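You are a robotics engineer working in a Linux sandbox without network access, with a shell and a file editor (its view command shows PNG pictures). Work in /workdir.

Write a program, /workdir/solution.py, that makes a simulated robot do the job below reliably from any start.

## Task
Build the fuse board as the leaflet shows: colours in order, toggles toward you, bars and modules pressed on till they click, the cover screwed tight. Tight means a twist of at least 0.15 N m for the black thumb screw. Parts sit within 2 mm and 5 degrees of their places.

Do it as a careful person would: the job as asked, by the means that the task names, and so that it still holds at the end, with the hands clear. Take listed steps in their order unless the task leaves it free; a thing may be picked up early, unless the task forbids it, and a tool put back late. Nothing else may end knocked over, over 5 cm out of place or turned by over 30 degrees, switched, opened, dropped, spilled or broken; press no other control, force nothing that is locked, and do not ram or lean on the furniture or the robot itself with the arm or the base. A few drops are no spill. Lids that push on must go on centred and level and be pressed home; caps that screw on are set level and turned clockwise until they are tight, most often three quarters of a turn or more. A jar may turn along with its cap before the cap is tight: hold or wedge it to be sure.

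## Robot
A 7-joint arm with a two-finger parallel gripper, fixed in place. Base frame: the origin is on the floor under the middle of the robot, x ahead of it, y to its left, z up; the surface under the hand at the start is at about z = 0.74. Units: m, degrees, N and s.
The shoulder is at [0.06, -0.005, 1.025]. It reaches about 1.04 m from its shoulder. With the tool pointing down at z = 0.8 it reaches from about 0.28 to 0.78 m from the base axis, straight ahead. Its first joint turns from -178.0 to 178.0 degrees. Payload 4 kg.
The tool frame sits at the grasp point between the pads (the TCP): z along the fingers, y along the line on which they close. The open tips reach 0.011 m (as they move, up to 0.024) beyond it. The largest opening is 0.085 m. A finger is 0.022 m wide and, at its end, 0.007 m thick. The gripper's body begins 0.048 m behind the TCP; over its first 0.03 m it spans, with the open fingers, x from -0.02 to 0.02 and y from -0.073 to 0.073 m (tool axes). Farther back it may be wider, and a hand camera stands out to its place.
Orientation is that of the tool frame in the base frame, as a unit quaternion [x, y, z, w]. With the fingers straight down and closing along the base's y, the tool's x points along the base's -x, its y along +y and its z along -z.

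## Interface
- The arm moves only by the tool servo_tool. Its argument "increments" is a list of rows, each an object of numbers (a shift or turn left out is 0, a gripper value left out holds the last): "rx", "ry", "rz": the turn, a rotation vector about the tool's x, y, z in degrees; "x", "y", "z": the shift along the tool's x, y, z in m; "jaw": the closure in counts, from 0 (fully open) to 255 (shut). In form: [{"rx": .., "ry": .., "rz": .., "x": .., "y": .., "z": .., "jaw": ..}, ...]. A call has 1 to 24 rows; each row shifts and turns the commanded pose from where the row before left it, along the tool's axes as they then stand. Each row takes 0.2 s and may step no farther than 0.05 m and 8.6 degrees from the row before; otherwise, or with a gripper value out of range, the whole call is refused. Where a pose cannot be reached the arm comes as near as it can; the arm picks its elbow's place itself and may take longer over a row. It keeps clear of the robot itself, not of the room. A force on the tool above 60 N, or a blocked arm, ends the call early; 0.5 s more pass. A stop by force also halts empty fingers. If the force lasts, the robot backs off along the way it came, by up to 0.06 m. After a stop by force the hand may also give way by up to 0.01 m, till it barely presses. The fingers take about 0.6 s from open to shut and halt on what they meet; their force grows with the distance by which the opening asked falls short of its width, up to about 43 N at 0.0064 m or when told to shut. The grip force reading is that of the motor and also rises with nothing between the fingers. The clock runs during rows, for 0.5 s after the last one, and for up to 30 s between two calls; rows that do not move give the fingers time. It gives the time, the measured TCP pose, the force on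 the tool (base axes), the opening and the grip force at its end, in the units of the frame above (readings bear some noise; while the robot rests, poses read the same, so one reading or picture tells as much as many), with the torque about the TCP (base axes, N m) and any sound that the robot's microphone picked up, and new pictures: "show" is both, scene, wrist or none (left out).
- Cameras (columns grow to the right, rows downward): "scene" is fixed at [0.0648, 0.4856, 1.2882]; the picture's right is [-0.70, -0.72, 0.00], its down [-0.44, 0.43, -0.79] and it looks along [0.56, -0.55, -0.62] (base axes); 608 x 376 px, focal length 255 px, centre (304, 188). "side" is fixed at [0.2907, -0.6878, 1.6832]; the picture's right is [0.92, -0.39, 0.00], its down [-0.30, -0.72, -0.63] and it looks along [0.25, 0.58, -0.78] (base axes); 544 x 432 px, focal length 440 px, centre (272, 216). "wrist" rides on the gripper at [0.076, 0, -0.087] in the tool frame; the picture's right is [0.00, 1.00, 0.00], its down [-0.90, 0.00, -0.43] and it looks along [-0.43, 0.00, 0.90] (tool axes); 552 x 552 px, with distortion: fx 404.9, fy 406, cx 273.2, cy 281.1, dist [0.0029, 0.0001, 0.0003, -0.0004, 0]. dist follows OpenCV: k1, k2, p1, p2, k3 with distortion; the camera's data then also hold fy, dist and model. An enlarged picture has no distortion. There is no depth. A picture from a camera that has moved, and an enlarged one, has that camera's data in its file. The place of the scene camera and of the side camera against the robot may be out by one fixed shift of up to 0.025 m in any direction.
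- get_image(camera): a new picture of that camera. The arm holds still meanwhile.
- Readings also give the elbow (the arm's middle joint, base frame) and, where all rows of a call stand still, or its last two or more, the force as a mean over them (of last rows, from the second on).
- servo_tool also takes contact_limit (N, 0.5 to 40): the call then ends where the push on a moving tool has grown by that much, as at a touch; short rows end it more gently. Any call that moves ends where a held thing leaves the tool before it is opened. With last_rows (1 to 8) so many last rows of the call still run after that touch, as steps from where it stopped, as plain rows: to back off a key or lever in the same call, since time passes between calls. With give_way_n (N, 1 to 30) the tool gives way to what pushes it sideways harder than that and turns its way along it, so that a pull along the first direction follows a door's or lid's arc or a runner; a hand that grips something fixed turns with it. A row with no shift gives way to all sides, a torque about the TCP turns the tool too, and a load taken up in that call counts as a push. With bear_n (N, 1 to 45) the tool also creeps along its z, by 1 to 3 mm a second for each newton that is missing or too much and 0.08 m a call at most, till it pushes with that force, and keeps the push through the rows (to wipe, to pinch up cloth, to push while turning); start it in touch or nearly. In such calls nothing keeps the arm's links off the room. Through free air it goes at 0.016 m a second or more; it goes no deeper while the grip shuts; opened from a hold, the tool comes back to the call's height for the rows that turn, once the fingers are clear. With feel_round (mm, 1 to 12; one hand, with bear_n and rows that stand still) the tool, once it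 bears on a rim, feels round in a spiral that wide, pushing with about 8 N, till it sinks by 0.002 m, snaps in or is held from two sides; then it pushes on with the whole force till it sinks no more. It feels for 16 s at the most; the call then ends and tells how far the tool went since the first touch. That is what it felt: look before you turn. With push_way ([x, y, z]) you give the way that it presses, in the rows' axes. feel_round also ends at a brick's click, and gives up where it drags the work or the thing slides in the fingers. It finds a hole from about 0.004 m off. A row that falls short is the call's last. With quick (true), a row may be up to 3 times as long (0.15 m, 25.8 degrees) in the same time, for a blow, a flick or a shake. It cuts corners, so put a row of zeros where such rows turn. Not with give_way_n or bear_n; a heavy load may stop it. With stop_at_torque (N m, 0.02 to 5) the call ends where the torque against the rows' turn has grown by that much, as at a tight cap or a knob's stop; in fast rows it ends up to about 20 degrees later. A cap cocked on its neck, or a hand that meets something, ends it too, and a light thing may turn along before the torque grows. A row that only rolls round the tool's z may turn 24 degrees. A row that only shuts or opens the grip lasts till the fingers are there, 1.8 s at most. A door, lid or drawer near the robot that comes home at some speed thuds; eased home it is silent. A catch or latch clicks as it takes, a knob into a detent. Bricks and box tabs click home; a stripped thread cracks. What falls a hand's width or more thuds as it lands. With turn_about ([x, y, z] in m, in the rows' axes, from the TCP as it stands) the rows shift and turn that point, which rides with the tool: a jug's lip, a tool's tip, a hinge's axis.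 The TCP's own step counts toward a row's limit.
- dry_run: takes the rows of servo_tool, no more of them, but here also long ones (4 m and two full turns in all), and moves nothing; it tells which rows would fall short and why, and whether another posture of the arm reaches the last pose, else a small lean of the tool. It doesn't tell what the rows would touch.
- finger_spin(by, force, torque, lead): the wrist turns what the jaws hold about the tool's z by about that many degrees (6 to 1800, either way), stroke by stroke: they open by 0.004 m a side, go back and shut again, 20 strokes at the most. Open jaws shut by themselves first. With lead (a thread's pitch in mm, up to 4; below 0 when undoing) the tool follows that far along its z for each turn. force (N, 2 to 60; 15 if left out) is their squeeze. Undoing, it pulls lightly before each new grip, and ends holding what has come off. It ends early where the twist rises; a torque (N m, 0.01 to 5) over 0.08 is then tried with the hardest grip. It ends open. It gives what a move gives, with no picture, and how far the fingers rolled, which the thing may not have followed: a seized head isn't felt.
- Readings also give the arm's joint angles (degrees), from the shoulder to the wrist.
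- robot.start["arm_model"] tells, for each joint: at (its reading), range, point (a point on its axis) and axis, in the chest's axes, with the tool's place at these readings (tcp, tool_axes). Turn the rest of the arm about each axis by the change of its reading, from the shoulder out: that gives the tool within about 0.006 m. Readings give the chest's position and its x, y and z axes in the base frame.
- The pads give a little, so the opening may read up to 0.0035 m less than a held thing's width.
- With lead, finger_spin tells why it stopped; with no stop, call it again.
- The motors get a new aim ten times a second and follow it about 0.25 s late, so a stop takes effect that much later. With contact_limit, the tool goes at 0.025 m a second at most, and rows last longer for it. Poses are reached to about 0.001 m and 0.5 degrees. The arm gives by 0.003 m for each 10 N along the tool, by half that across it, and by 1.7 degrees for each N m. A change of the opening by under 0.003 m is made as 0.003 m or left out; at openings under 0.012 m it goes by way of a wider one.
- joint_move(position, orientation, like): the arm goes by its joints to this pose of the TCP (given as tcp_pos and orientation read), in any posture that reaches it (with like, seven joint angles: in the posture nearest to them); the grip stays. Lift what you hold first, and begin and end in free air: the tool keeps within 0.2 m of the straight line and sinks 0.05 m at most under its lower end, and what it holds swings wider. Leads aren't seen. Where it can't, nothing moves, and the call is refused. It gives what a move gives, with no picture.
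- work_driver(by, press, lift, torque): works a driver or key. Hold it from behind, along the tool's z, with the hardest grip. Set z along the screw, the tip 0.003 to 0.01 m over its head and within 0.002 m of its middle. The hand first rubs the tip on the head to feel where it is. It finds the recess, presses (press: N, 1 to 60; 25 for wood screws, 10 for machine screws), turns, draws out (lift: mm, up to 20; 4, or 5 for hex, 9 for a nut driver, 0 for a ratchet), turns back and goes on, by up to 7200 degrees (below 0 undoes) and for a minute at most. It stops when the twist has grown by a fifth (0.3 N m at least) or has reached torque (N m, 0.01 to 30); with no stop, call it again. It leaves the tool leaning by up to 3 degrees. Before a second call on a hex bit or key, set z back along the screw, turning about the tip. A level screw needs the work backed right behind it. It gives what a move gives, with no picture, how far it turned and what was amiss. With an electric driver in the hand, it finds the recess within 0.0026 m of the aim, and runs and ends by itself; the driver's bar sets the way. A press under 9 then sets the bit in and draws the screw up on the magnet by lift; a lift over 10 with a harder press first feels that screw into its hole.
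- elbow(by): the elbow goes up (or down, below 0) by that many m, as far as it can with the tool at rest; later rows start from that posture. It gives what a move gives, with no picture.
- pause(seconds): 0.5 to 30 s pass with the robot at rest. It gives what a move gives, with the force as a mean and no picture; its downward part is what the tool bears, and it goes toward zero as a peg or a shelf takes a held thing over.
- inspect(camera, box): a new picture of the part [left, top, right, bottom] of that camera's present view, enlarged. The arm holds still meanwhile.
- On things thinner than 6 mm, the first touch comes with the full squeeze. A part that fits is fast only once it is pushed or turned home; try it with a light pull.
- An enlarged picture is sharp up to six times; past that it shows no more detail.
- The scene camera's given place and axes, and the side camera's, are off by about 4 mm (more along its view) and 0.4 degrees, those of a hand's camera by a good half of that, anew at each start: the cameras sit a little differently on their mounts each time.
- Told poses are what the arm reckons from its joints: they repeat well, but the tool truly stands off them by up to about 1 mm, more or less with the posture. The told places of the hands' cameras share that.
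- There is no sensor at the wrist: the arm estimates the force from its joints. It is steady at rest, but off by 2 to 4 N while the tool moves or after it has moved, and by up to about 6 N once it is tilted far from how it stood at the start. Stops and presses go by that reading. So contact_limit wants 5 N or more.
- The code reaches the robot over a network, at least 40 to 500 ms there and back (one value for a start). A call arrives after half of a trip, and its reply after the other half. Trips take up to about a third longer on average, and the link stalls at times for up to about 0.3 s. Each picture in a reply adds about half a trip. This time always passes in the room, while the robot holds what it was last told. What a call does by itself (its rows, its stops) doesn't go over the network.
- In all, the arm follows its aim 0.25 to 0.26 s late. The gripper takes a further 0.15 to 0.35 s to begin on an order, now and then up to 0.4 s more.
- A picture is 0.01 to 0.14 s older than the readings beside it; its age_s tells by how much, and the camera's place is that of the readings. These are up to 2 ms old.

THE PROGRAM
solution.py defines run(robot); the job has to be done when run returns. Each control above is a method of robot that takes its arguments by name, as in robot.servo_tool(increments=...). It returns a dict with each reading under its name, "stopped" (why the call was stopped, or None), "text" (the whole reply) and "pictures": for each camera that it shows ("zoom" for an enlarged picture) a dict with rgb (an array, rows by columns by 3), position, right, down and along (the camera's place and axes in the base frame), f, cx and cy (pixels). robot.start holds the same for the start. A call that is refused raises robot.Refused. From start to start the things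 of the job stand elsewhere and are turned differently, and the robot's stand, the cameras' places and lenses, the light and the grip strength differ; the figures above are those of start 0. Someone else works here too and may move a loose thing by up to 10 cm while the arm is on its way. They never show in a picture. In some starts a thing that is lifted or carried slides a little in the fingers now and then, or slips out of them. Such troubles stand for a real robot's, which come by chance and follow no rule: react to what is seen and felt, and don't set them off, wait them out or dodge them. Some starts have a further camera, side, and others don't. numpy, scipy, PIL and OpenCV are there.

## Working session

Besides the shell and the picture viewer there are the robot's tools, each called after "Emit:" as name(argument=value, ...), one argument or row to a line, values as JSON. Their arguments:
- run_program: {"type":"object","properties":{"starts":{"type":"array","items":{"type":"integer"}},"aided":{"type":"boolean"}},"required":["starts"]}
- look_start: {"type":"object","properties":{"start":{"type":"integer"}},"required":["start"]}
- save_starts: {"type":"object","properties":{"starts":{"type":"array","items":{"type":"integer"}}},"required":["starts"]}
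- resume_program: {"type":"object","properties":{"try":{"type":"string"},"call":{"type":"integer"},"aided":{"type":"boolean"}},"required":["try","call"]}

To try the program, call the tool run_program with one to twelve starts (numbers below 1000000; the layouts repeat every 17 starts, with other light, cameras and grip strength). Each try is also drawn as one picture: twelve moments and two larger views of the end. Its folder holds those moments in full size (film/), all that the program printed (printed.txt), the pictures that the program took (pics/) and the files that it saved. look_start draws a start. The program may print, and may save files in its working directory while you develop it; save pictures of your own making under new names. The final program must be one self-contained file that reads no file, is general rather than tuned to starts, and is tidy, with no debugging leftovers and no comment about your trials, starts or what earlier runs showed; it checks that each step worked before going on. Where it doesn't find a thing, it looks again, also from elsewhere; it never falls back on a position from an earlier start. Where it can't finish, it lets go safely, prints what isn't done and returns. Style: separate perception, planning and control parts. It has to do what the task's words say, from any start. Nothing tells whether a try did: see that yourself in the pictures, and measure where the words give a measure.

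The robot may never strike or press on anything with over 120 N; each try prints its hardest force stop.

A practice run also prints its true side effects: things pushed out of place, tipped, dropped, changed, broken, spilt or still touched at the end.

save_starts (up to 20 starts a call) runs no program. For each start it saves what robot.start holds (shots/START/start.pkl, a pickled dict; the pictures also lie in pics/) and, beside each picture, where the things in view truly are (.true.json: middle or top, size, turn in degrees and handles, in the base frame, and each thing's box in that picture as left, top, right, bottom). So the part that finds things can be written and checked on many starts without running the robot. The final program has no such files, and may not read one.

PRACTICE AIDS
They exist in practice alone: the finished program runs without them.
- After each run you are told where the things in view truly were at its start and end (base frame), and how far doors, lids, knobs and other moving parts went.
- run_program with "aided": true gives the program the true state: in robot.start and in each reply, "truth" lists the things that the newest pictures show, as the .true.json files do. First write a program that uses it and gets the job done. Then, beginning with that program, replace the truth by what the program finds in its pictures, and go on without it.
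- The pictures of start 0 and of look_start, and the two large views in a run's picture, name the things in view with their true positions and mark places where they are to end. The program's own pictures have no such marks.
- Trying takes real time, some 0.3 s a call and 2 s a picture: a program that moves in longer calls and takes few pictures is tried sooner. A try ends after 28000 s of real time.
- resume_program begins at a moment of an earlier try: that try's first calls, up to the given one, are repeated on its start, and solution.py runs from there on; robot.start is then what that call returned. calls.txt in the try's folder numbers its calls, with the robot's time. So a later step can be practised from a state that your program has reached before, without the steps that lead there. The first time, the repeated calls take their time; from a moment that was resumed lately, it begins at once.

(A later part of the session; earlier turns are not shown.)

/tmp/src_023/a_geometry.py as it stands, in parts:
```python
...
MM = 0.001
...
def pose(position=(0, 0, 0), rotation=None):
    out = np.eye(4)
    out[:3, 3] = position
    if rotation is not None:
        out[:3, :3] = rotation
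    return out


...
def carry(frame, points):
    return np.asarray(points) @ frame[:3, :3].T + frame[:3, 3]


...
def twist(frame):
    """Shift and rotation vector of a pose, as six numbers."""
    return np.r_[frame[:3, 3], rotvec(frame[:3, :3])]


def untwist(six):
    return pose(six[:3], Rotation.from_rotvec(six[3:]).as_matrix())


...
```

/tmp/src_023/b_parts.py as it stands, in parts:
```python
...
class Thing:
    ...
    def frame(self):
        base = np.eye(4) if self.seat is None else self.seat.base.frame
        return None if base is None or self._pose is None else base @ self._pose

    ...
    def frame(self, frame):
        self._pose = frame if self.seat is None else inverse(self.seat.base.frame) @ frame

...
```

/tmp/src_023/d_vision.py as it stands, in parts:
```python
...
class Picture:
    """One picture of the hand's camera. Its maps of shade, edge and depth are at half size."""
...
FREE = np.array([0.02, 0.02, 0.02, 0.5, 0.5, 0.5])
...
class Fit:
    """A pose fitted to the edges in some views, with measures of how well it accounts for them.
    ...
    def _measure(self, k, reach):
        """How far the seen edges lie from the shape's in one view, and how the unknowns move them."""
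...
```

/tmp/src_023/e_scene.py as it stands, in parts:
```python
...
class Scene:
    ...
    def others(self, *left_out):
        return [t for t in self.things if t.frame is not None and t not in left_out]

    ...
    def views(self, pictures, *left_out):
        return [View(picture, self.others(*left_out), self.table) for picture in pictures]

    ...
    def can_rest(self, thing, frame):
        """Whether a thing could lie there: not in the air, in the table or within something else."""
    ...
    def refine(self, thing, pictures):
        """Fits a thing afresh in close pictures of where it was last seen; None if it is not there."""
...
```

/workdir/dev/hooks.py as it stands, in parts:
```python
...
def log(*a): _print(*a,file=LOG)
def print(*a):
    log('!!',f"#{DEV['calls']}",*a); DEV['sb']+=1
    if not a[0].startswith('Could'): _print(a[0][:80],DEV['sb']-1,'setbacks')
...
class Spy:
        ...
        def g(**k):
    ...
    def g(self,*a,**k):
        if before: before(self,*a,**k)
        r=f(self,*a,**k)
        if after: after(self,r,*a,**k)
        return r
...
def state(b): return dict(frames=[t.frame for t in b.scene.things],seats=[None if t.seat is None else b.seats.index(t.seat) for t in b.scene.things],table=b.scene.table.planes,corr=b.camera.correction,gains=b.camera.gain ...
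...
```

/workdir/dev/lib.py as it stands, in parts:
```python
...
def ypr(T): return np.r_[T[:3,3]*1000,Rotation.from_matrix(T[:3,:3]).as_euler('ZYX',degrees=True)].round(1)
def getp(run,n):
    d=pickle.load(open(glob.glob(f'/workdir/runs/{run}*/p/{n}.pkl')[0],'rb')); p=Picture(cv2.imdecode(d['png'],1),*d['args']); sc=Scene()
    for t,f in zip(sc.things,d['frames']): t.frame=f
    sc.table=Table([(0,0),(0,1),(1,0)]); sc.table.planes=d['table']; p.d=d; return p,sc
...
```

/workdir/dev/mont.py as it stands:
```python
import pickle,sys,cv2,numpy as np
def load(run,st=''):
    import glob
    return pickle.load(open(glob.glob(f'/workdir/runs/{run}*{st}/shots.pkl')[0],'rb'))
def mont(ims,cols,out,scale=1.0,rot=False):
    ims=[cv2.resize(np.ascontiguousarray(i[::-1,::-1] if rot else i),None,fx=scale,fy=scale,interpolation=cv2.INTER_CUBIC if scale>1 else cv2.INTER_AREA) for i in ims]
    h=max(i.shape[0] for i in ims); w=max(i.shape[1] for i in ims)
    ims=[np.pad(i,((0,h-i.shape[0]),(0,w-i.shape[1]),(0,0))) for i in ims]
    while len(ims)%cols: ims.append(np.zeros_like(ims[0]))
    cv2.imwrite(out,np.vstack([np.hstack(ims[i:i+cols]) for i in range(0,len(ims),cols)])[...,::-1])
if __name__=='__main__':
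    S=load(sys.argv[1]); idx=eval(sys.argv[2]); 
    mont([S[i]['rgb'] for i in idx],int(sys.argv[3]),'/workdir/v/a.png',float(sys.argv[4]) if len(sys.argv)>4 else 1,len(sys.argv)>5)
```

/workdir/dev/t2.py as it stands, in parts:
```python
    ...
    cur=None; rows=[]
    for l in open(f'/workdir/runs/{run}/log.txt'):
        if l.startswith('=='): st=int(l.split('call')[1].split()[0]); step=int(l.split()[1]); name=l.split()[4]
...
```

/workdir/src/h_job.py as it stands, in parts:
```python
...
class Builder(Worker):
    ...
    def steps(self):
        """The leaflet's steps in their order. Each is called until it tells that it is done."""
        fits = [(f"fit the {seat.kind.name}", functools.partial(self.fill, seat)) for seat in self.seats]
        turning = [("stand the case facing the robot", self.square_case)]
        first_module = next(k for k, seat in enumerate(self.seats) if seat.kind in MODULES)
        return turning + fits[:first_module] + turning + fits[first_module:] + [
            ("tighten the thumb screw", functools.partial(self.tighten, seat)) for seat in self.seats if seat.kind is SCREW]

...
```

```bash
cd /workdir; cat dev/lib.py dev/show.py; python dev/show.py 023_start71 599,601,604,606,616,618 3 0.6 o; cp v/a.png v/b.png;  python dev/show.py 023_start73 882,884,886,902,904,923 3 0.6 o
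```

```text
import sys,glob,time,pickle,os; sys.path.insert(0,'/workdir/dev')
os.environ['OMP_NUM_THREADS']=os.environ['OPENBLAS_NUM_THREADS']='1'
for _f in sorted(glob.glob('/workdir/src/*.py')): exec(compile(open(_f).read(),_f,'exec'))
from mont import load,mont
cv2.setNumThreads(1)
np.set_printoptions(precision=2,suppress=True,linewidth=170)
def told(p):
    U,_,W=np.linalg.svd(np.c_[p['right'],p['down'],p['along']]); return pose(p['position'],U@W)
def mount(S): return untwist(np.mean([twist(inverse(p['tool'])@told(p)) for p in S if 'tool' in p],0))
def pic(p,M,C=np.eye(4),gains=1.0): return Picture(p['rgb'],told(p)@C,p['f'],(p['cx']-.5,p['cy']-.5),told(p)@inverse(M),p['width'],gains)
def overlay(p,items,sc=1,view=None,im=None):
    im=cv2.resize(p.rgb if im is None else im,None,fx=sc,fy=sc,interpolation=cv2.INTER_CUBIC)
    for k,T in items:
        i,_=visible_edges(k.shape,carry(inverse(T),p.eye)); P=carry(T,k.shape.edge_points[i])
        if view is not None: P=P[view.in_sight(P)[1]]
        for u in (p.project(P)[0]+.5)*sc-.5:
            if abs(u).max()<5000: cv2.circle(im,tuple((u*16).round().astype(int)),12,(255,0,255),-1,cv2.LINE_AA,4)
    return im
def shade_im(p): return cv2.resize(np.array([v[0] for v in SHADES.values()],np.uint8)[p.shades],None,fx=2,fy=2,interpolation=cv2.INTER_NEAREST)
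def ypr(T): return np.r_[T[:3,3]*1000,Rotation.from_matrix(T[:3,:3]).as_euler('ZYX',degrees=True)].round(1)
def getp(run,n):
    d=pickle.load(open(glob.glob(f'/workdir/runs/{run}*/p/{n}.pkl')[0],'rb')); p=Picture(cv2.imdecode(d['png'],1),*d['args']); sc=Scene()
    for t,f in zip(sc.things,d['frames']): t.frame=f
    sc.table=Table([(0,0),(0,1),(1,0)]); sc.table.planes=d['table']; p.d=d; return p,sc
def getstate(run,n):
    s=pickle.load(open(glob.glob(f'/workdir/runs/{run}*/state{n}.pkl')[0],'rb')); sc=Scene(); seats=leaflet_seats(sc.case)
    sc.table=Table([(0,0),(0,1),(1,0)]); sc.table.planes=s['table']
    for t,f,z in zip(sc.things,s['frames'],s['seats']):
        t.frame=f
        if z is not None: t.settle(seats[z],inverse(sc.case.frame)@f)
    arm=Arm(s['start']); R=Router(arm,sc); return s,sc,seats,Planner(R)
exec(open('/workdir/dev/lib.py').read())
# show.py run n,n,n [cols] [scale] [o]
ims=[]
for n in sys.argv[2].split(','):
    p,sc=getp(sys.argv[1],n)
    im=overlay(p,[(t.kind,t.frame) for t in sc.others()],1,sc.views([p])[0]) if len(sys.argv)>5 else p.rgb.copy()
    cv2.putText(im,n,(5,25),0,0.8,(255,0,0),2); ims.append(im)
mont(ims,int(sys.argv[3]) if len(sys.argv)>3 else 3,'/workdir/v/a.png',float(sys.argv[4]) if len(sys.argv)>4 else 0.7)
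```

```bash
cd /workdir; cat src/d_vision.py
```

```text
# ======================================================================================
# Perception: pictures, and the fitting of shapes to their colours and edges
# ======================================================================================

# How each shade looks to the camera, in light and in shadow.
SHADES = {
    "mat": [(150, 178, 154), (112, 140, 114), (62, 84, 62), (186, 206, 190)],
    "wood": [(180, 148, 106), (222, 194, 142), (122, 88, 46), (196, 176, 140), (76, 54, 26), (130, 106, 74)],
    "light": [(230, 228, 224), (196, 194, 194), (180, 182, 192), (190, 182, 168)],
    "grey": [(150, 142, 128), (130, 130, 134), (116, 106, 92)],
    "dark": [(78, 78, 82), (46, 45, 44), (20, 19, 16), (66, 62, 54)],
    "red": [(200, 52, 50), (226, 92, 84), (120, 24, 20)],
    "orange": [(236, 140, 50), (240, 172, 90), (190, 96, 20)],
    "yellow": [(232, 214, 70), (238, 228, 120), (180, 150, 30)],
    "green": [(50, 150, 64), (120, 200, 130), (24, 92, 30)],
    "teal": [(60, 176, 178), (110, 200, 200), (24, 110, 110)],
    "blue": [(66, 110, 206), (120, 160, 226), (32, 60, 130)],
    "purple": [(140, 70, 190), (184, 134, 216), (84, 36, 116)],
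}

# How well each colour of a surface agrees with each shade seen in its place.
AGREEMENT = {
    "mat": {"mat": 1, "dark": 0.35},
    "wood": {"wood": 1, "dark": 0.4, "grey": 0.25, "orange": 0.5, "yellow": 0.3},
    "white": {"light": 1, "grey": 1, "dark": 0.35, "wood": 0.3, "mat": 0.1},
    "grey": {"light": 0.9, "grey": 1, "dark": 0.85, "mat": 0.1, "wood": 0.1},
    "black": {"dark": 1, "grey": 0.6},
    "steel": {"light": 1, "grey": 1, "dark": 0.8, "wood": 0.5, "mat": 0.5},
    "brass": {"yellow": 1, "wood": 0.9, "orange": 0.9, "light": 0.7, "dark": 0.5, "grey": 0.4},
    "copper": {"orange": 1, "wood": 1, "red": 0.7, "light": 0.7, "yellow": 0.5, "dark": 0.3},
    "red": {"red": 1, "orange": 0.3, "dark": 0.1},
    "orange": {"orange": 1, "wood": 0.3, "red": 0.3},
    "yellow": {"yellow": 1, "wood": 0.2},
    "green": {"green": 1, "mat": 0.15, "dark": 0.1},
    "teal": {"teal": 1, "mat": 0.1},
    "blue": {"blue": 1, "dark": 0.1},
    "purple": {"purple": 1},
    "anything": dict.fromkeys(SHADES, 1),
}
COLOURS = list(AGREEMENT) + ["own"]
AGREES = np.array([[row.get(shade, 0) for shade in SHADES] for row in AGREEMENT.values()], np.float32)
MAT_RGB = np.array((146, 170, 146))
EDGE_BINS = 6


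def shade_features(rgb):
    rgb = np.asarray(rgb, np.float32)
    level = rgb.max(-1) + 25
    return np.stack([(rgb[..., 0] - rgb[..., 1]) / level, (rgb[..., 1] - rgb[..., 2]) / level, 0.2 * np.log(level)], -1)


def classify(rgb):
    samples = shade_features([sample for samples in SHADES.values() for sample in samples])
    shade = np.array([k for k, samples in enumerate(SHADES.values()) for _ in samples], np.uint8)
    return shade[(shade_features(rgb) @ samples.T - (samples ** 2).sum(1) / 2).argmax(-1)]


def palette(kind):
    """Colour numbers of a shape's solids as they are on this kind of thing."""
    return np.array([*range(len(AGREEMENT)), COLOURS.index(kind.colour or "anything")], np.uint8)


class Canvas:
    """A camera's depth map and colour map, into which shapes are drawn."""

    def __init__(self, size, focal, centre):
        self.size, self.focal, self.centre = size, focal, centre
        self.across, self.down = ((np.arange(size, dtype=np.float32) - np.float32(c)) / np.float32(focal) for c in centre)
        self.depth = np.full((size, size), np.inf, np.float32)
        self.colour = np.zeros((size, size), np.uint8)

    def draw(self, shape, seen_at):
        """Draws a shape whose pose in the camera's frame is `seen_at`."""
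        for solid in shape.solids:
            corners = carry(seen_at, solid.corners)
            if corners[:, 2].max() < 0.01:
                continue
            pixels = corners[:, :2] / np.maximum(corners[:, 2:], 0.002) * self.focal + self.centre
            (left, top), (right, bottom) = np.clip([pixels.min(0), pixels.max(0) + 1], 0, self.size).astype(int)
            if left == right or top == bottom:
                continue
            normals = solid.planes[:, :3] @ seen_at[:3, :3].T
            heights = solid.planes[:, 3] - normals @ seen_at[:3, 3]
            slopes = (-normals / np.where(abs(heights) < 1e-7, 1e-7, heights)[:, None]).astype(np.float32)
            nearness = (slopes[:, 0, None] * self.across[left:right])[:, None] + (
                slopes[:, 1, None] * self.down[top:bottom] + slopes[:, 2, None])[:, :, None]
            enter = nearness[heights > 0].min(0, initial=np.inf)
            depth = self.depth[top:bottom, left:right]
            hit = (enter > nearness[heights <= 0].max(0, initial=0)) & (enter > 1 / depth) & (enter < 200)
            depth[hit] = 1 / enter[hit]
            self.colour[top:bottom, left:right][hit] = COLOURS.index(solid.colour)


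class Picture:
    """One picture of the hand's camera. Its maps of shade, edge and depth are at half size."""

    def __init__(self, rgb, frame, focal, centre, tool, opening, gains=1.0):
        self.rgb, self.frame, self.focal, self.centre = rgb, frame, focal, np.array(centre, float)
        self.tool, self.opening, self.gains = tool, opening, gains
        self.size = len(rgb) // 2
        self.eye = frame[:3, 3]
        self._layers = {}

    def project(self, points):
        """Pixels and depths of points in the base frame."""
        local = (points - self.eye) @ self.frame[:3, :3]
        depth = np.maximum(local[..., 2], 0.002)
        return local[..., :2] / depth[..., None] * self.focal + self.centre, depth

    def cells(self, pixels):
        """Flat indices into the half-size maps, and which pixels lie within the picture."""
        cell = ((pixels + 0.5) / 2).astype(np.int32)
        inside = ((cell > 0) & (cell < self.size - 1)).all(-1)
        return np.where(inside, cell[..., 1] * self.size + cell[..., 0], 0), inside

    def shows(self, point, margin=0.0):
        pixel, depth = self.project(point)
        return (abs(pixel - self.size) < self.size + (margin * self.focal / depth)[..., None]).all(-1) & (depth > 0.02)

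    def canvas(self):
        return Canvas(self.size, self.focal / 2, (self.centre - 0.5) / 2)

    def small(self):
        small = cv2.resize(self.rgb, (self.size, self.size), interpolation=cv2.INTER_AREA)
        return cv2.GaussianBlur(small, (0, 0), 0.5)

    def shades(self):
        return classify(self.small * np.float32(self.gains))

    def edge_distances(self):
        """For each direction of an edge, the distance to the nearest one, in quarters of a cell."""
        toned = cv2.LUT(self.small, TONE.astype(np.uint8))
        dx, dy = (cv2.Sobel(toned, cv2.CV_16S, *order) for order in ((1, 0), (0, 1)))
        edges = cv2.Canny(dx, dy, 40, 80, L2gradient=True) > 0
        dx, dy = dx.astype(np.float32), dy.astype(np.float32)
        direction = np.arctan2(2 * (dx * dy).sum(-1), (dx * dx - dy * dy).sum(-1)) / 2 * EDGE_BINS / math.pi
        maps = []
        for k in range(EDGE_BINS):
            alike = abs((direction - k + EDGE_BINS / 2) % EDGE_BINS - EDGE_BINS / 2) < 0.9
            distance = cv2.distanceTransform((~(edges & alike)).astype(np.uint8), cv2.DIST_L2, 3)
            maps.append(np.minimum(distance * 4, 255).astype(np.uint8).ravel())
        return np.array(maps)

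    def finger_depth(self):
        canvas = self.canvas()
        if self.opening is not None:
            canvas.draw(finger_shape(round(self.opening, 3)), inverse(self.frame) @ self.tool)
        return canvas.depth

    def layer(self, thing):
        """The cells that a thing covers, with its depth and colour there."""
        key = thing.frame.tobytes()
        if self._layers.get(thing, (None,))[0] != key:
            canvas = self.canvas()
            if self.shows(thing.middle, 1.5 * thing.shape.radius):
                canvas.draw(thing.shape, inverse(self.frame) @ thing.frame)
            cells = np.flatnonzero(canvas.depth < np.inf).astype(np.int32)
            self._layers[thing] = key, (cells, canvas.depth.flat[cells], palette(thing.kind)[canvas.colour.flat[cells]])
        return self._layers[thing][1]

    def edges_near(self, pixels, along, reach):
        """The way to the likeliest edge across from each point, in pixels, and that edge's contrast."""
        normal = along[:, ::-1] * (1, -1)
        steps = np.arange(-reach - 2, reach + 3)
        line = (pixels[:, None] + steps[:, None] * normal[:, None]).astype(np.float32)
        profile = sum(TONE[cv2.remap(self.rgb, line + np.float32(k * along[:, None]), None, cv2.INTER_LINEAR,
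                                     borderMode=cv2.BORDER_REPLICATE)] for k in (-3, -1.5, 0, 1.5, 3)) / 5
        slope = ndimage.gaussian_filter1d(profile, 0.9, axis=1, order=1, mode="nearest")[:, 1:-1]
        slope = np.sqrt((slope ** 2).sum(-1))
        before, here, after = slope[:, :-2], slope[:, 1:-1], slope[:, 2:]
        peak = (here > before) & (here >= after) & (here > 2)
        offset = steps[2:-2] + peak * 0.5 * (before - after) / np.minimum(before - 2 * here + after, -1e-6)
        merit = peak * here / (here + 8) * np.exp(-(offset / reach) ** 2)
        best = np.arange(len(merit)), merit.argmax(1)
        return normal, offset[best], (peak * here)[best]


# A tone curve that lifts the contrast within dark things.
TONE = (255 * ((np.arange(256) + 6) / 261) ** 0.7).astype(np.float32)


@functools.lru_cache(maxsize=None)
def finger_shape(opening):
    boxes = finger_boxes(opening).grown(0.5 * MM)
    signs = np.array(list(itertools.product(SIDES, repeat=3)))
    return Shape([Solid((centre + (signs * half) @ axes.T) / MM, "anything")
                  for centre, axes, half in zip(boxes.centres, boxes.axes, boxes.halves)], 0.1)


class View:
    """A picture together with what is expected in it: the table, the known things and the fingers."""

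    def __init__(self, picture, things, table):
        self.picture = picture
        canvas = picture.canvas()
        rays = np.stack(np.broadcast_arrays(canvas.across, canvas.down[:, None], np.float32(1)), -1).reshape(-1, 3)
        rays = rays @ picture.frame[:3, :3].T.astype(np.float32)
        depth = np.float32(TABLE_Z - picture.eye[2]) / np.minimum(rays[:, 2], -1e-3)
        on_table = table.holds(picture.eye[:2] + rays[:, :2] * depth[:, None])
        colour = np.where(on_table, COLOURS.index("mat"), COLOURS.index("anything"))
        depth += 0.01
        for thing in things:
            cells, near, paint = picture.layer(thing)
            front = near < depth[cells]
            depth[cells[front]], colour[cells[front]] = near[front], paint[front]
        self.shades = picture.shades.ravel()
        self.explained = AGREES[colour, self.shades]
        self.depth = cv2.erode(np.minimum(depth.reshape(canvas.depth.shape), picture.finger_depth),
                               np.ones((3, 3), np.uint8)).ravel()

    def in_sight(self, points):
        """The cells at which points appear, whether nothing known hides them, and their depths."""
        pixels, depth = self.picture.project(points)
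        cells, inside = self.picture.cells(pixels)
        return cells, inside & (depth < self.depth[cells] + 3 * MM), depth


class Table:
    """The outline of the mat, as half planes."""

    def __init__(self, corners):
        self.planes = ConvexHull(corners).equations

    def holds(self, points, margin=0.0):
        inside = np.ones(points.shape[:-1], bool)
        for a, b, c in self.planes:
            inside &= points[..., 0] * a + points[..., 1] * b < -c - margin
        return inside


def visible_edges(shape, eye):
    """The edge points of a shape that show from an eye in its frame, and which are on its outline."""
    facing = np.einsum("nki,ni->nk", shape.edge_normals, unit(eye - shape.edge_points))
    outline = facing[:, 0] * facing[:, 1] < 0
    chosen = np.flatnonzero(np.where(shape.edge_sharp, facing.max(1) > 0.05, outline))
    chosen = chosen[~shape.hides(eye, shape.edge_points[chosen])]
    return chosen, outline[chosen]


class Aspects:
    """Samples of a shape's faces and edges as it looks from each side, worked out when first needed."""

    COUNT = 160

    def __init__(self, shape):
        self.shape = shape
        self.ready = np.zeros(7 ** 3, bool)
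        self.faces, self.edges, self.along = np.zeros((3, 7 ** 3, self.COUNT, 3), np.float32)
        self.colours = np.zeros((7 ** 3, self.COUNT), np.uint8)
        self.face_weights = np.zeros((7 ** 3, self.COUNT), np.float32)

    def index(self, directions):
        steps = np.round(3 * directions / abs(directions).max(1, keepdims=True)).astype(int)
        index = (steps + 3) @ (49, 7, 1)
        for k in np.unique(index[~self.ready[index]]):
            self._work_out(k)
        return index

    def _work_out(self, k):
        shape, random = self.shape, np.random.default_rng(k)
        look = -unit(np.array(np.unravel_index(k, (7, 7, 7))) - 3 + (0.02, 0.03, 0.05))
        right = unit(np.cross(look, (0.48, 0.6, 0.64)))
        distance = 0.25 + shape.radius
        camera = pose(shape.middle - distance * look, np.c_[right, np.cross(look, right), look])
        canvas = Canvas(64, 30 * distance / shape.radius, (31.5, 31.5))
        canvas.draw(shape, inverse(camera))
        rows, columns = np.nonzero(canvas.depth < np.inf)
        colours = canvas.colour[rows, columns]
        share = np.bincount(colours)[colours] ** -0.4 * np.where(colours == COLOURS.index("own"), 1.5, 1)
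        picks = np.searchsorted(np.cumsum(share) / share.sum(), (np.arange(self.COUNT) * 0.618034 + 0.3) % 1)
        rows, columns = rows[picks], columns[picks]
        rays = np.c_[canvas.across[columns], canvas.down[rows], np.ones(self.COUNT)]
        self.faces[k] = carry(camera, rays * canvas.depth[rows, columns, None])
        self.colours[k] = colours[picks]
        self.face_weights[k] = len(colours) / canvas.focal ** 2 * distance ** 2 / shape.radius ** 2
        chosen, outline = visible_edges(shape, camera[:3, 3])
        share = np.linalg.norm(np.cross(shape.edge_along[chosen], look), axis=1) * (1 + outline)
        picks = chosen[np.searchsorted(np.cumsum(share) / share.sum(), (np.arange(self.COUNT) * 0.618034 + random.random()) % 1)]
        self.edges[k], self.along[k] = shape.edge_points[picks], shape.edge_along[picks]
        self.ready[k] = True


aspects_of = functools.lru_cache(maxsize=None)(Aspects)


def compare(kind, frames, views, samples, blur):
    """For many poses at once: the share of the thing in sight, how well its colours agree, how much
    of the pictures it explains that nothing else does, and how near its edges lie to seen ones."""
    aspects, colours = aspects_of(kind.shape), palette(kind)
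    turns, places = frames[:, :3, :3].astype(np.float32), frames[:, None, :3, 3].astype(np.float32)
    sums = np.zeros((7, len(frames)))
    for view in views:
        picture = view.picture
        near = np.flatnonzero(picture.shows(turns @ kind.shape.middle + places[:, 0], kind.shape.radius))
        if not len(near):
            continue
        back, place = turns[near].transpose(0, 2, 1), places[near]
        index = aspects.index((back @ (picture.eye - place[:, 0])[..., None])[..., 0] - kind.shape.middle)
        cells, seen, _ = view.in_sight(aspects.faces[index, :samples] @ back + place)
        agrees = AGREES[colours[aspects.colours[index, :samples]], view.shades[cells]] * seen
        size = aspects.face_weights[index, 0]
        sums[:4, near] += (seen.mean(1), agrees.mean(1), size * (agrees - view.explained[cells] * seen).mean(1), size * seen.mean(1))
        if blur:
            points = aspects.edges[index, :samples] @ back + place
            cells, seen, depth = view.in_sight(points)
            normal = np.cross(points - picture.eye, aspects.along[index, :samples] @ back) @ picture.frame[:3, :2]
            bins = np.round(np.arctan2(normal[..., 1], normal[..., 0]) * EDGE_BINS / math.pi).astype(int) % EDGE_BINS
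            apart = picture.edge_distances[bins, cells] / (4 + 2 * blur * picture.focal / depth)
            sums[4:6, near] += (seen.mean(1), (np.exp(-apart ** 2) * seen).mean(1))
    sight = sums[0] + 0.3
    return sums[0], sums[1] / sight, sums[2] / (sums[3] + 0.3 * sums[3] / np.maximum(sums[0], 1e-6) + 1e-6), sums[5] / (sums[4] + 0.3)


def likeness(kind, frames, views, samples=48, blur=None):
    _, agreement, news, edges = compare(kind, frames, views, samples, blur)
    sunk = np.maximum(TABLE_Z - (frames[:, 2, :3] @ kind.shape.hull.T).min(1) - frames[:, 2, 3] - 2 * MM, 0)
    return agreement + news + edges - 20 * sunk


FREE = np.array([0.02, 0.02, 0.02, 0.5, 0.5, 0.5])
STANDING = np.array([0.02, 0.02, 0.0005, 0.001, 0.001, 0.5])
IN_HAND = np.array([0.0007, 0.0003, 0.004, 0.01, 0.05, 0.01])
UNMOVED = np.array([0.001, 0.001, 0.0004, 0.001, 0.001, 0.007])
NESTED = np.array([0.002, 0.002, 0.001, 0.02, 0.02, 0.03])


class Fit:
    """A pose fitted to the edges in some views, with measures of how well it accounts for them.

    `slack` tells how far it may shift and turn from the guess, along the axes of the frame `axes`. In each
    view it may look shifted by a little more, and nearer or farther by what its size may be wrong."""

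    def __init__(self, kind, guess, views, slack=FREE, axes=None, reaches=(4, 2.5, 1.5, 0.8, 0.5), size_error=0.5 * MM):
        self.kind, self.frame, middle = kind, guess, carry(guess, kind.shape.middle)
        self.axes = pose(middle, guess[:3, :3]) if axes is None else axes
        self.views = [view for view in views if view.picture.shows(middle, kind.shape.radius)]
        self.rays = [middle - view.picture.eye for view in self.views]
        spreads = [np.eye(3) * (0.3 * MM) ** 2 + np.outer(ray, ray) * (size_error / kind.shape.radius) ** 2 for ray in self.rays]
        self.stiffness = linalg.block_diag(np.diag(slack ** -2.0), *map(np.linalg.inv, spreads))
        self.state = np.zeros(len(self.stiffness))
        self.support = 0.0
        for reach in reaches:
            self._improve(guess, reach * MM)
        self.sight, self.agreement, self.news, _ = (
            float(value[0]) for value in compare(kind, self.frame[None], self.views, Aspects.COUNT, None))
        self.marked = self._marks_agree()
        self.score = self.agreement + self.news + 2 * self.support + 0.5 * self.marked

    def as_seen_in(self, picture):
        """The pose with the small shift that suits one picture, as the arm stood for it."""
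        for view, ray, shift in zip(self.views, map(unit, self.rays), self.state[6:].reshape(-1, 3)):
            if view.picture is picture:
                return pose(shift - ray * (ray @ shift)) @ self.frame
        return self.frame

    def _marks_agree(self):
        """The share of the thing's own colour that shows where it should."""
        aspects, own, agreeing, seen = aspects_of(self.kind.shape), COLOURS.index("own"), 0.0, 0.0
        if self.kind.colour is None:
            return 1.0
        for view in self.views:
            k = aspects.index(carry(inverse(self.frame), view.picture.eye[None]) - self.kind.shape.middle)[0]
            cells, shown, _ = view.in_sight(carry(self.frame, aspects.faces[k, aspects.colours[k] == own]))
            agreeing += AGREES[palette(self.kind)[own], view.shades[cells[shown]]].sum()
            seen += shown.sum()
        return float(agreeing / (seen + 2))

    def _improve(self, guess, reach):
        rows = [self._measure(k, reach) for k in range(len(self.views))]
        rows = [row for row in rows if row is not None]
        if not rows:
            return
        slopes, misses, weights, scales, fine, counts = (np.concatenate(column) for column in zip(*rows))
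        step = np.zeros(len(self.state))
        for _ in range(6):
            trust = weights / (1 + ((misses - slopes @ step) / scales) ** 2) ** 2 / scales ** 2
            normal = slopes.T @ (slopes * trust[:, None]) + self.stiffness
            step = np.linalg.solve(normal, slopes.T @ (trust * misses) - self.stiffness @ self.state)
        self.state += step
        self.frame = squared(self.axes @ untwist(self.state[:6]) @ inverse(self.axes) @ guess)
        self.support = float((fine * np.exp(-((misses - slopes @ step) / scales) ** 2 / 2) * counts).sum() / (counts.sum() + 10))

    def _measure(self, k, reach):
        """How far the seen edges lie from the shape's in one view, and how the unknowns move them."""
        view, shape = self.views[k], self.kind.shape
        picture, own = view.picture, slice(6 + 3 * k, 9 + 3 * k)
        frame = pose(self.state[own]) @ self.frame
        chosen, outline = visible_edges(shape, carry(inverse(frame), picture.eye))
        points = carry(frame, shape.edge_points[chosen])
        _, seen, depth = view.in_sight(points)
        if seen.sum() < 8:
            return None
        chosen, outline, points, depth = chosen[seen], outline[seen], points[seen], depth[seen]
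        pixels = picture.project(points)[0]
        along = picture.project(points + 0.1 * MM * shape.edge_along[chosen] @ frame[:3, :3].T)[0] - pixels
        length = np.linalg.norm(along, axis=1) * depth / (0.1 * MM * picture.focal)
        scale = picture.focal / np.median(depth)
        reach = int(np.clip(round(reach * scale), 2, 30))
        normal, misses, contrast = picture.edges_near(pixels, unit(along), reach)
        push = np.c_[normal * picture.focal, -((pixels - picture.centre) * normal).sum(1)] / depth[:, None]
        push = push @ picture.frame[:3, :3].T
        centre = carry(self.axes, self.state[:3])
        slopes = np.zeros((len(points), len(self.state)))
        slopes[:, :3] = push @ self.axes[:3, :3]
        slopes[:, 3:6] = np.cross(points - centre, push) @ self.axes[:3, :3]
        slopes[:, own] = push
        counts = np.minimum(length, 1) * (1 + outline)
        weights = counts * contrast / (contrast + 6) * min(1, 60 / len(points))
        return slopes, misses, weights, np.full(len(points), max(0.8, reach / 3)), contrast / (contrast + 2), counts


def spun(frames, middle, shifts, turns):
    """Poses shifted and turned about a body's middle, both along the base's axes."""
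    out = frames.copy()
    out[:, :3, :3] = Rotation.from_rotvec(turns).as_matrix() @ frames[:, :3, :3]
    out[:, :3, 3] += shifts + (frames[:, :3, :3] - out[:, :3, :3]) @ middle
    return out


def distinct(kind, frames, scores, count, apart):
    """The indices of the best poses, leaving out those that lie close to a better one."""
    order = np.argsort(-scores)[:30 * count]
    marks = np.array([[0, 0, 0], [0, 0, 1], [0, 0, 0] if kind.round else [1, 0, 0]]) * kind.shape.radius * 0.6
    spots = [np.einsum("nij,mj->nmi", frames[order, :3, :3], carry(s, marks + kind.shape.middle))
             + frames[order, None, :3, 3] for s in kind.symmetries[:1 if kind.round else None]]
    free, kept = np.ones(len(order), bool), []
    while free.any() and len(kept) < count:
        k = free.argmax()
        kept.append(order[k])
        for twin in spots:
            free &= np.linalg.norm(twin - spots[0][k], axis=2).max(1) > apart
    return np.array(kept)


def search(kind, frames, views, shift, angle, standing=False, keep=4):
    """Fits from the most promising of many rough poses, which may be off by `shift` and `angle`."""
    random = np.random.default_rng(1)
    scores = np.concatenate([likeness(kind, frames[k:k + 2000], views, 40) for k in range(0, len(frames), 2000)])
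    mask = np.array([1, 1, 0, 0, 0, 1]) if standing else np.ones(6)
    for count, scale in ((40, 1), (30, 0.8), (20, 0.6), (14, 0.45), (10, 0.33), (8, 0.25), (8, 0.18)):
        frames = frames[distinct(kind, frames, scores, count, 2 * shift * max(scale, 0.5))]
        tries = 400 // count
        noise = random.normal(size=(len(frames), tries, 6)) * mask * scale * np.repeat((shift, math.radians(angle)), 3)
        noise *= random.random((len(frames), tries, 6)) < 0.6
        noise[:, 0] = 0
        noise = noise.reshape(-1, 6)
        frames = spun(np.repeat(frames, tries, 0), kind.shape.middle, noise[:, :3], noise[:, 3:])
        scores = likeness(kind, frames, views, 48 if scale > 0.5 else 96, shift * scale * 0.6)
        best = scores.reshape(-1, tries).argmax(1) + np.arange(0, len(scores), tries)
        frames, scores = frames[best], scores[best]
    return [Fit(kind, frame, views, STANDING if standing else FREE)
            for frame in frames[distinct(kind, frames, scores, keep, shift / 2)]]
```

View /workdir/v/b.png

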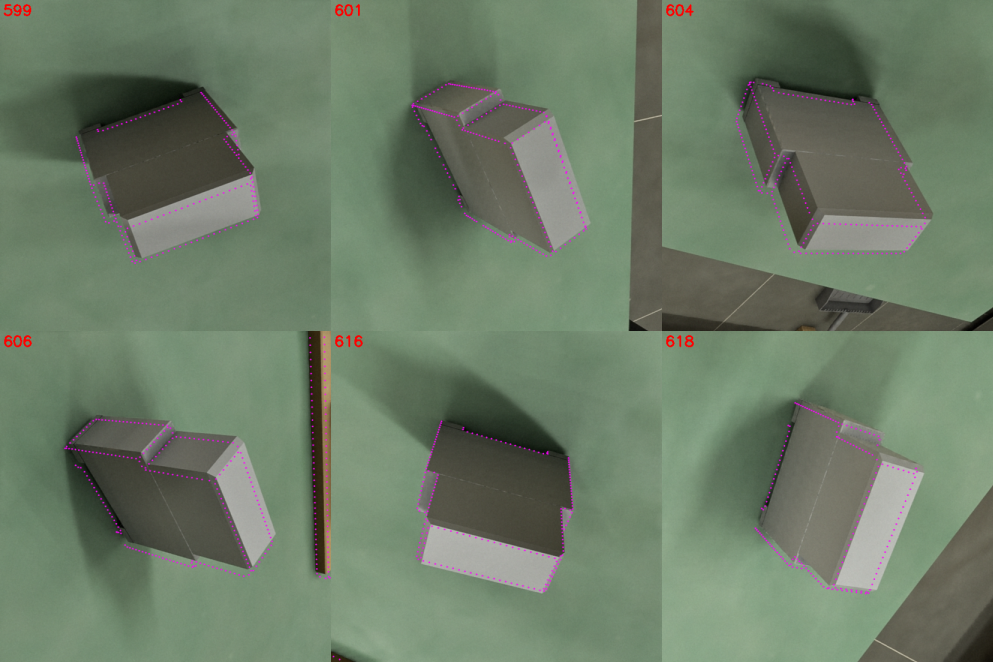

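View /workdir/v/a.png

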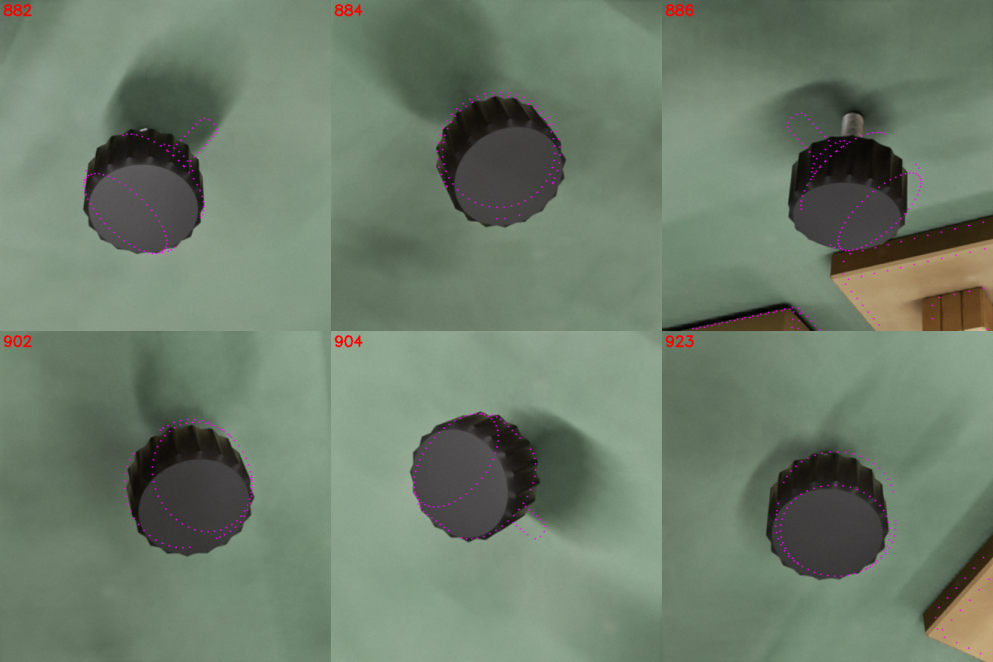

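```bash
cd /workdir; for d in runs/023* runs/020*; do echo $d $(grep '^corr' $d/log.txt) $(grep '^ refine' $d/log.txt | grep -E 'breaker|blank|cable|bar' | grep -o 'sup[0-9.]*' | cut -c4- | sort -n | awk '{a[NR]=$1} END{print "sup med",a[int(NR/2)+1],"p10",a[int(NR/10)+1]}') $(grep '^ last_look' $d/log.txt | sed -E 's/.*\[(.*)\].*/\1/' | awk 'NF==3{x+=$1;y+=$2;z+=$3;n++;s+=$1*$1+$2*$2+$3*$3} END{printf "LL %.1f %.1f %.1f rms %.1f",x/n,y/n,z/n,sqrt(s/n)}'); done
```

```text
runs/023_start68 corr [ 1.4 1.3 -0.5 0.1 -0.1 -0.1] sup med 0.67 p10 0.51 LL -0.3 0.0 0.0 rms 0.9
runs/023_start70 corr [-1.1 1.2 0.1 0.2 -0.1 -0. ] sup med 0.69 p10 0.54 LL 0.0 -0.1 0.0 rms 0.8
runs/023_start71 corr [-0.7 2. 1.5 0.2 0.1 0.2] sup med 0.62 p10 0.46 LL -0.4 0.3 0.1 rms 0.9
runs/023_start72 corr [-1.5 1.6 1. 0.2 0.1 0.1] sup med 0.65 p10 0.53 LL 0.0 -0.0 0.0 rms 0.5
runs/023_start73 corr [-0.7 0.7 0.6 0.2 0.1 0.1] sup med 0.59 p10 0.46 LL -0.3 -0.1 0.1 rms 1.2
runs/023_start77 corr [ 0.7 0.1 -2.6 0.1 -0.1 0. ] sup med 0.70 p10 0.55 LL -0.3 -0.2 -0.0 rms 1.2
runs/023_start81 corr [-1.3 0.5 -0. 0.2 0.1 0.2] sup med 0.69 p10 0.48 LL -0.2 0.1 0.1 rms 0.8
runs/023_start82 corr [ 2. 0.5 -0.9 0.1 -0.1 0. ] sup med 0.66 p10 0.57 LL -0.2 0.0 0.1 rms 0.6
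runs/023_start83 corr [ 2. -0.7 -1.4 0. 0.2 0.2] sup med 0.68 p10 0.54 LL -0.1 -0.1 0.1 rms 0.6
runs/023_start84 corr [-0.4 0.9 2.6 0. -0. -0. ] sup med 0.69 p10 0.54 LL -0.3 0.0 0.0 rms 0.7
runs/020_start53 corr [ 0.5 0.8 0.9 0.2 -0. -0. ] sup med 0.70 p10 0.64 LL -0.1 0.2 0.4 rms 0.7
runs/020_start58 corr [-0.6 1.2 -0.3 0.2 0.1 -0.1] sup med 0.68 p10 0.58 LL 0.2 -0.2 -0.1 rms 1.0
runs/020_start61 corr [ 0.4 -0.3 1. 0.1 0.1 -0. ] sup med 0.70 p10 0.60 LL -0.2 -0.2 0.3 rms 0.9
runs/020_start62 corr [-3.8 3.7 -2.6 0.2 0.1 -0.1] sup med 0.70 p10 0.64 LL -0.1 0.0 0.2 rms 1.0
runs/020_start64 corr [-1.4 1.6 0.9 0.1 -0. 0.1] sup med 0.65 p10 0.57 LL 0.2 0.1 -0.1 rms 1.1
runs/020_start66 corr [ 1. -0.2 -0.4 0.2 -0.2 0.1] sup med 0.68 p10 0.60 LL -0.2 0.1 0.3 rms 0.9
```

```bash
cd /workdir; cat > dev/t_cal.py <<'EOF'
exec(open('/workdir/dev/lib.py').read())
import re
def groups(run):
    out=[]
    for l in open(f'/workdir/runs/{run}/log.txt'):
        m=re.match(r' refine (.*?) \[([\d, ]+)\] \[.*?\] -> \[(.*?)\]',l)
        if m and m[1]!='thumb screw':
            v=np.array(m[3].split(),float); out.append((m[1],[int(x) for x in m[2].split(',')],pose(v[:3]/1000,Rotation.from_euler('ZYX',v[3:],degrees=True).as_matrix())))
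    return out
def normal(fit):
    N=np.zeros((len(fit.state)+6,)*2); g=np.zeros(len(N)); N[6:,6:]=fit.stiffness; g[6:]=-fit.stiffness@fit.state
    for k,view in enumerate(fit.views):
        r=fit._measure(k,0.8*MM)
        if r is None: continue
        slopes,miss,w,sc,_,_=r; p=view.picture; push=slopes[:,6+3*k:9+3*k]
        centre=carry(fit.axes,fit.state[:3]); mom=slopes[:,3:6]@fit.axes[:3,:3].T+np.cross(centre-p.eye,push)
        S=np.c_[-push@p.frame[:3,:3],-mom@p.frame[:3,:3],slopes]; t=w/(1+(miss/sc)**2)**2/sc**2
        N+=S.T@(S*t[:,None]); g+=S.T@(t*miss)
    K=N[:6,6:]@np.linalg.inv(N[6:,6:]); return N[:6,:6]-K@N[6:,:6],g[:6]-K@g[6:]
for run in sys.argv[1:]:
    G=groups(run)[:26]; data=[]
    for name,ns,T in G:
        ps=[getp(run,n) for n in ns]; sc=ps[-1][1]
        c=[t for t in sc.others() if t.kind.name==name]
        if not c: continue
        th=min(c,key=lambda t:np.linalg.norm(t.frame[:3,3]-T[:3,3])); data.append((th,sc,[p for p,_ in ps],T,[p.frame.copy() for p,_ in ps]))
    C=np.eye(4); sups=[]
    for it in range(4):
        N=np.diag(np.repeat((5*MM,0.01),3)**-2.0); g=-N@twist(C); s=[]
        for th,sc,ps,T,fr in data:
            qs=[Picture(p.rgb,f@C,p.focal,p.centre,p.tool,p.opening,p.gains) for p,f in zip(ps,fr)]
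            f=Fit(th.kind,T,sc.views(qs,th)); s.append(f.support); a,b=normal(f); N=N+a; g=g+b
        sups.append((np.mean(s).round(3),np.percentile(s,10).round(2))); C=C@untwist(np.linalg.solve(N,g))
    t=twist(C); sd=np.sqrt(np.diag(np.linalg.inv(N))); pads=np.array([0,0.036,0.118])
    print(run[-7:],(t[:3]*1000).round(1),np.degrees(t[3:]).round(2),'sd',(sd[:3]*1000).round(1),np.degrees(sd[3:]).round(2),'at pads',((carry(C,pads)-pads)*1000).round(1),'at 200',((carry(C,(0,.025,.2))-(0,.025,.2))*1000).round(1),*sups[0],*sups[-1],flush=True)
EOF
(python dev/t_cal.py 023_start{71,73,68,70,72} > /tmp/c1 2>&1 &) ; python dev/t_cal.py 023_start{77,81,82,83,84} > /tmp/c2 2>&1; sleep 20; cat /tmp/c1 /tmp/c2
```

```text
start71 [-0.8  0.5 -0.4] [-0.14  0.   -0.12] sd [0.2 0.2 0.3] [0.04 0.07 0.08] at pads [-0.7  0.8 -0.4] at 200 [-0.8  1.  -0.4] 0.64 0.52 0.67 0.58
start73 [ 0.6 -0.6  0.2] [-0.3   0.13 -0.01] sd [0.2 0.2 0.3] [0.04 0.08 0.09] at pads [ 0.8 -0.   0. ] at 200 [1.  0.4 0.1] 0.6 0.46 0.633 0.52
start68 [-0.5  0.  -0.2] [-0.19  0.02 -0.01] sd [0.2 0.2 0.3] [0.04 0.07 0.07] at pads [-0.5  0.4 -0.3] at 200 [-0.5  0.7 -0.2] 0.66 0.52 0.67 0.55
start70 [ 0.8 -0.1 -0.1] [-0.01 -0.01  0.03] sd [0.2 0.2 0.3] [0.03 0.06 0.08] at pads [ 0.7 -0.1 -0.1] at 200 [ 0.7 -0.1 -0.1] 0.696 0.57 0.706 0.61
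start72 [ 0.4 -0.2 -0. ] [-0.11  0.02  0.01] sd [0.2 0.2 0.3] [0.03 0.06 0.07] at pads [ 0.4 -0.  -0.1] at 200 [ 0.4  0.1 -0.1] 0.673 0.61 0.675 0.61
start77 [-0.7  0.8 -0.8] [-0.1  -0.01 -0.06] sd [0.2 0.2 0.3] [0.03 0.05 0.07] at pads [-0.7  1.  -0.9] at 200 [-0.7  1.2 -0.9] 0.712 0.63 0.727 0.65
start81 [-0.7 -0.9  0. ] [-0.24 -0.01 -0.02] sd [0.2 0.2 0.3] [0.03 0.05 0.07] at pads [-0.7 -0.4 -0.1] at 200 [-0.7 -0.  -0.1] 0.68 0.61 0.709 0.66
start82 [-0.1 -0.1  0.3] [-0.24  0.11  0.  ] sd [0.3 0.2 0.3] [0.04 0.09 0.08] at pads [0.1 0.4 0.2] at 200 [0.3 0.7 0.2] 0.658 0.58 0.667 0.59
start83 [-0.1  0.2  0.2] [-0.15  0.07  0.09] sd [0.2 0.2 0.3] [0.03 0.05 0.07] at pads [-0.   0.5  0.1] at 200 [0.1 0.7 0.1] 0.686 0.61 0.693 0.61
start84 [-0.3 -1.2  0.1] [-0.28 -0.05  0.08] sd [0.2 0.2 0.3] [0.04 0.07 0.07] at pads [-0.5 -0.6 -0. ] at 200 [-0.6 -0.2  0. ] 0.665 0.56 0.676 0.59
```

```bash
cd /workdir; cat > dev/t_ref.py <<'EOF'
exec(open('/workdir/dev/lib.py').read())
def fs(f): return 'None' if f is None else f'{ypr(f.frame)} sight{f.sight:.1f} agr{f.agreement:.2f} new{f.news:.2f} sup{f.support:.2f} mk{f.marked:.2f} sc{f.score:.2f}'
def case(run,ns,name,near):
    ps=[getp(run,n) for n in ns]; sc=ps[0][1]; ps=[p for p,_ in ps]
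    th=min([t for t in sc.others() if t.kind.name==name],key=lambda t:np.linalg.norm(t.frame[:2,3]*1000-near))
    return sc,th,ps
if __name__=='__main__':
  for run,ns,name,near in [('023_start71',[599,601,604,606],'blank',(318,-439)),('023_start71',[693,695,698,700],'blank',(318,-439)),('023_start73',[882,884,886,888,892],'thumb screw',(389,224)),('023_start73',[902,904,907,909,912],'thumb screw',(389,224))]:
    sc,th,ps=case(run,ns,name,near); print(run,ypr(th.frame))
    f=Fit(th.kind,th.frame,sc.views(ps,th)); print(' direct',fs(f),sc.can_rest(th,f.frame)); print((f.state[6:].reshape(-1,3)*1000).round(1).tolist())
    for p in ps:
        f=Fit(th.kind,th.frame,sc.views([p],th),FREE/8); print('   single',fs(f))
    print(' refine',fs(sc.refine(th,ps)))
EOF
python dev/t_ref.py
```

```text
023_start71 [ 320.5 -439.9  740.4 -160.2   -0.2   -0.2]
 direct [ 320.5 -438.9  739.4 -160.    -0.4   -0.3] sight4.0 agr0.82 new0.64 sup0.40 mk1.00 sc2.76 True
[[-0.9, 0.6, -0.1], [-0.8, 0.2, -1.6], [-0.3, -2.1, -1.1], [-0.2, 0.6, 0.5]]
   single [ 318.6 -438.8  739.5 -160.2   -1.3   -0.3] sight1.0 agr0.66 new0.46 sup0.58 mk1.00 sc2.77
   single [ 319.6 -441.2  741.5 -160.1    0.     0.2] sight1.0 agr0.72 new0.69 sup0.47 mk1.00 sc2.85
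   single [ 320.7 -440.7  739.3 -160.1   -0.6    0.2] sight1.0 agr0.72 new0.64 sup0.59 mk1.00 sc3.04
   single [ 320.9 -438.2  739.  -160.     0.2   -0.2] sight1.0 agr0.69 new0.55 sup0.57 mk1.00 sc2.89
 refine None
023_start71 [ 321.1 -440.   740.4 -159.8   -0.    -0. ]
 direct [ 320.4 -438.8  739.8 -159.7   -0.3   -0.1] sight4.0 agr0.82 new0.66 sup0.37 mk1.00 sc2.73 True
[[-0.5, 0.6, -0.8], [0.4, -0.4, 0.7], [0.2, -1.6, -0.4], [-0.1, 0.7, 0.2]]
   single [ 318.6 -438.7  739.5 -159.7   -1.3   -0.2] sight1.0 agr0.66 new0.46 sup0.59 mk1.00 sc2.81
   single [ 319.5 -441.5  741.8 -159.6   -0.     0.2] sight1.0 agr0.71 new0.67 sup0.47 mk1.00 sc2.81
   single [ 320.6 -440.5  739.4 -159.6   -0.6    0.2] sight1.0 agr0.71 new0.62 sup0.58 mk1.00 sc2.99
   single [ 320.9 -437.8  738.8 -159.6    0.2   -0.2] sight1.0 agr0.69 new0.55 sup0.58 mk1.00 sc2.89
 refine None
023_start73 [389.3 224.  754.2 160.4 -14.2  39.6]
 direct [389.1 223.3 756.  154.1  -9.6  42.8] sight5.0 agr0.85 new0.44 sup0.24 mk1.00 sc2.27 True
[[-0.1, 0.3, -0.9], [0.3, 1.3, 2.1], [1.2, -0.7, -0.9], [-0.1, -0.2, 0.4], [-0.2, 0.1, -0.4]]
   single [389.7 223.2 754.6 160.2 -14.   36. ] sight1.0 agr0.70 new0.35 sup0.23 mk1.00 sc1.99
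   single [388.7 224.3 755.7 162.1 -15.2  37.1] sight1.0 agr0.75 new0.48 sup0.40 mk1.00 sc2.53
   single [389.8 222.9 755.2 160.  -14.4  38.7] sight1.0 agr0.66 new0.31 sup0.16 mk1.00 sc1.78
   single [389.9 224.4 755.5 160.7 -13.7  37.5] sight1.0 agr0.68 new0.35 sup0.24 mk1.00 sc2.01
   single [387.7 223.8 754.3 158.4 -18.8  40.1] sight1.0 agr0.71 new0.41 sup0.30 mk1.00 sc2.22
 refine None
023_start73 [387.2 223.8 755.  -45.4  -6.5 -47.7]
 direct [386.8 222.5 756.2 -47.6  -6.  -50.5] sight5.0 agr0.85 new0.46 sup0.27 mk1.00 sc2.35 True
[[-0.3, -0.3, -0.2], [2.6, -1.2, 4.4], [0.1, -0.3, -0.2], [-0.2, -1.1, 1.5], [0.5, 0.5, 0.4]]
   single [386.8 222.9 755.8 -46.5  -5.2 -46.5] sight1.0 agr0.74 new0.45 sup0.33 mk1.00 sc2.35
   single [387.2 223.6 755.9 -48.9  -4.9 -47. ] sight1.0 agr0.72 new0.39 sup0.29 mk1.00 sc2.19
   single [386.  221.8 755.8 -44.5  -7.3 -46.2] sight1.0 agr0.67 new0.29 sup0.21 mk1.00 sc1.87
   single [388.5 223.1 755.6 -46.7  -6.8 -46.2] sight1.0 agr0.67 new0.35 sup0.23 mk1.00 sc1.98
   single [387.8 222.3 755.1 -43.2  -8.7 -47.3] sight1.0 agr0.74 new0.44 sup0.36 mk1.00 sc2.39
 refine None
```

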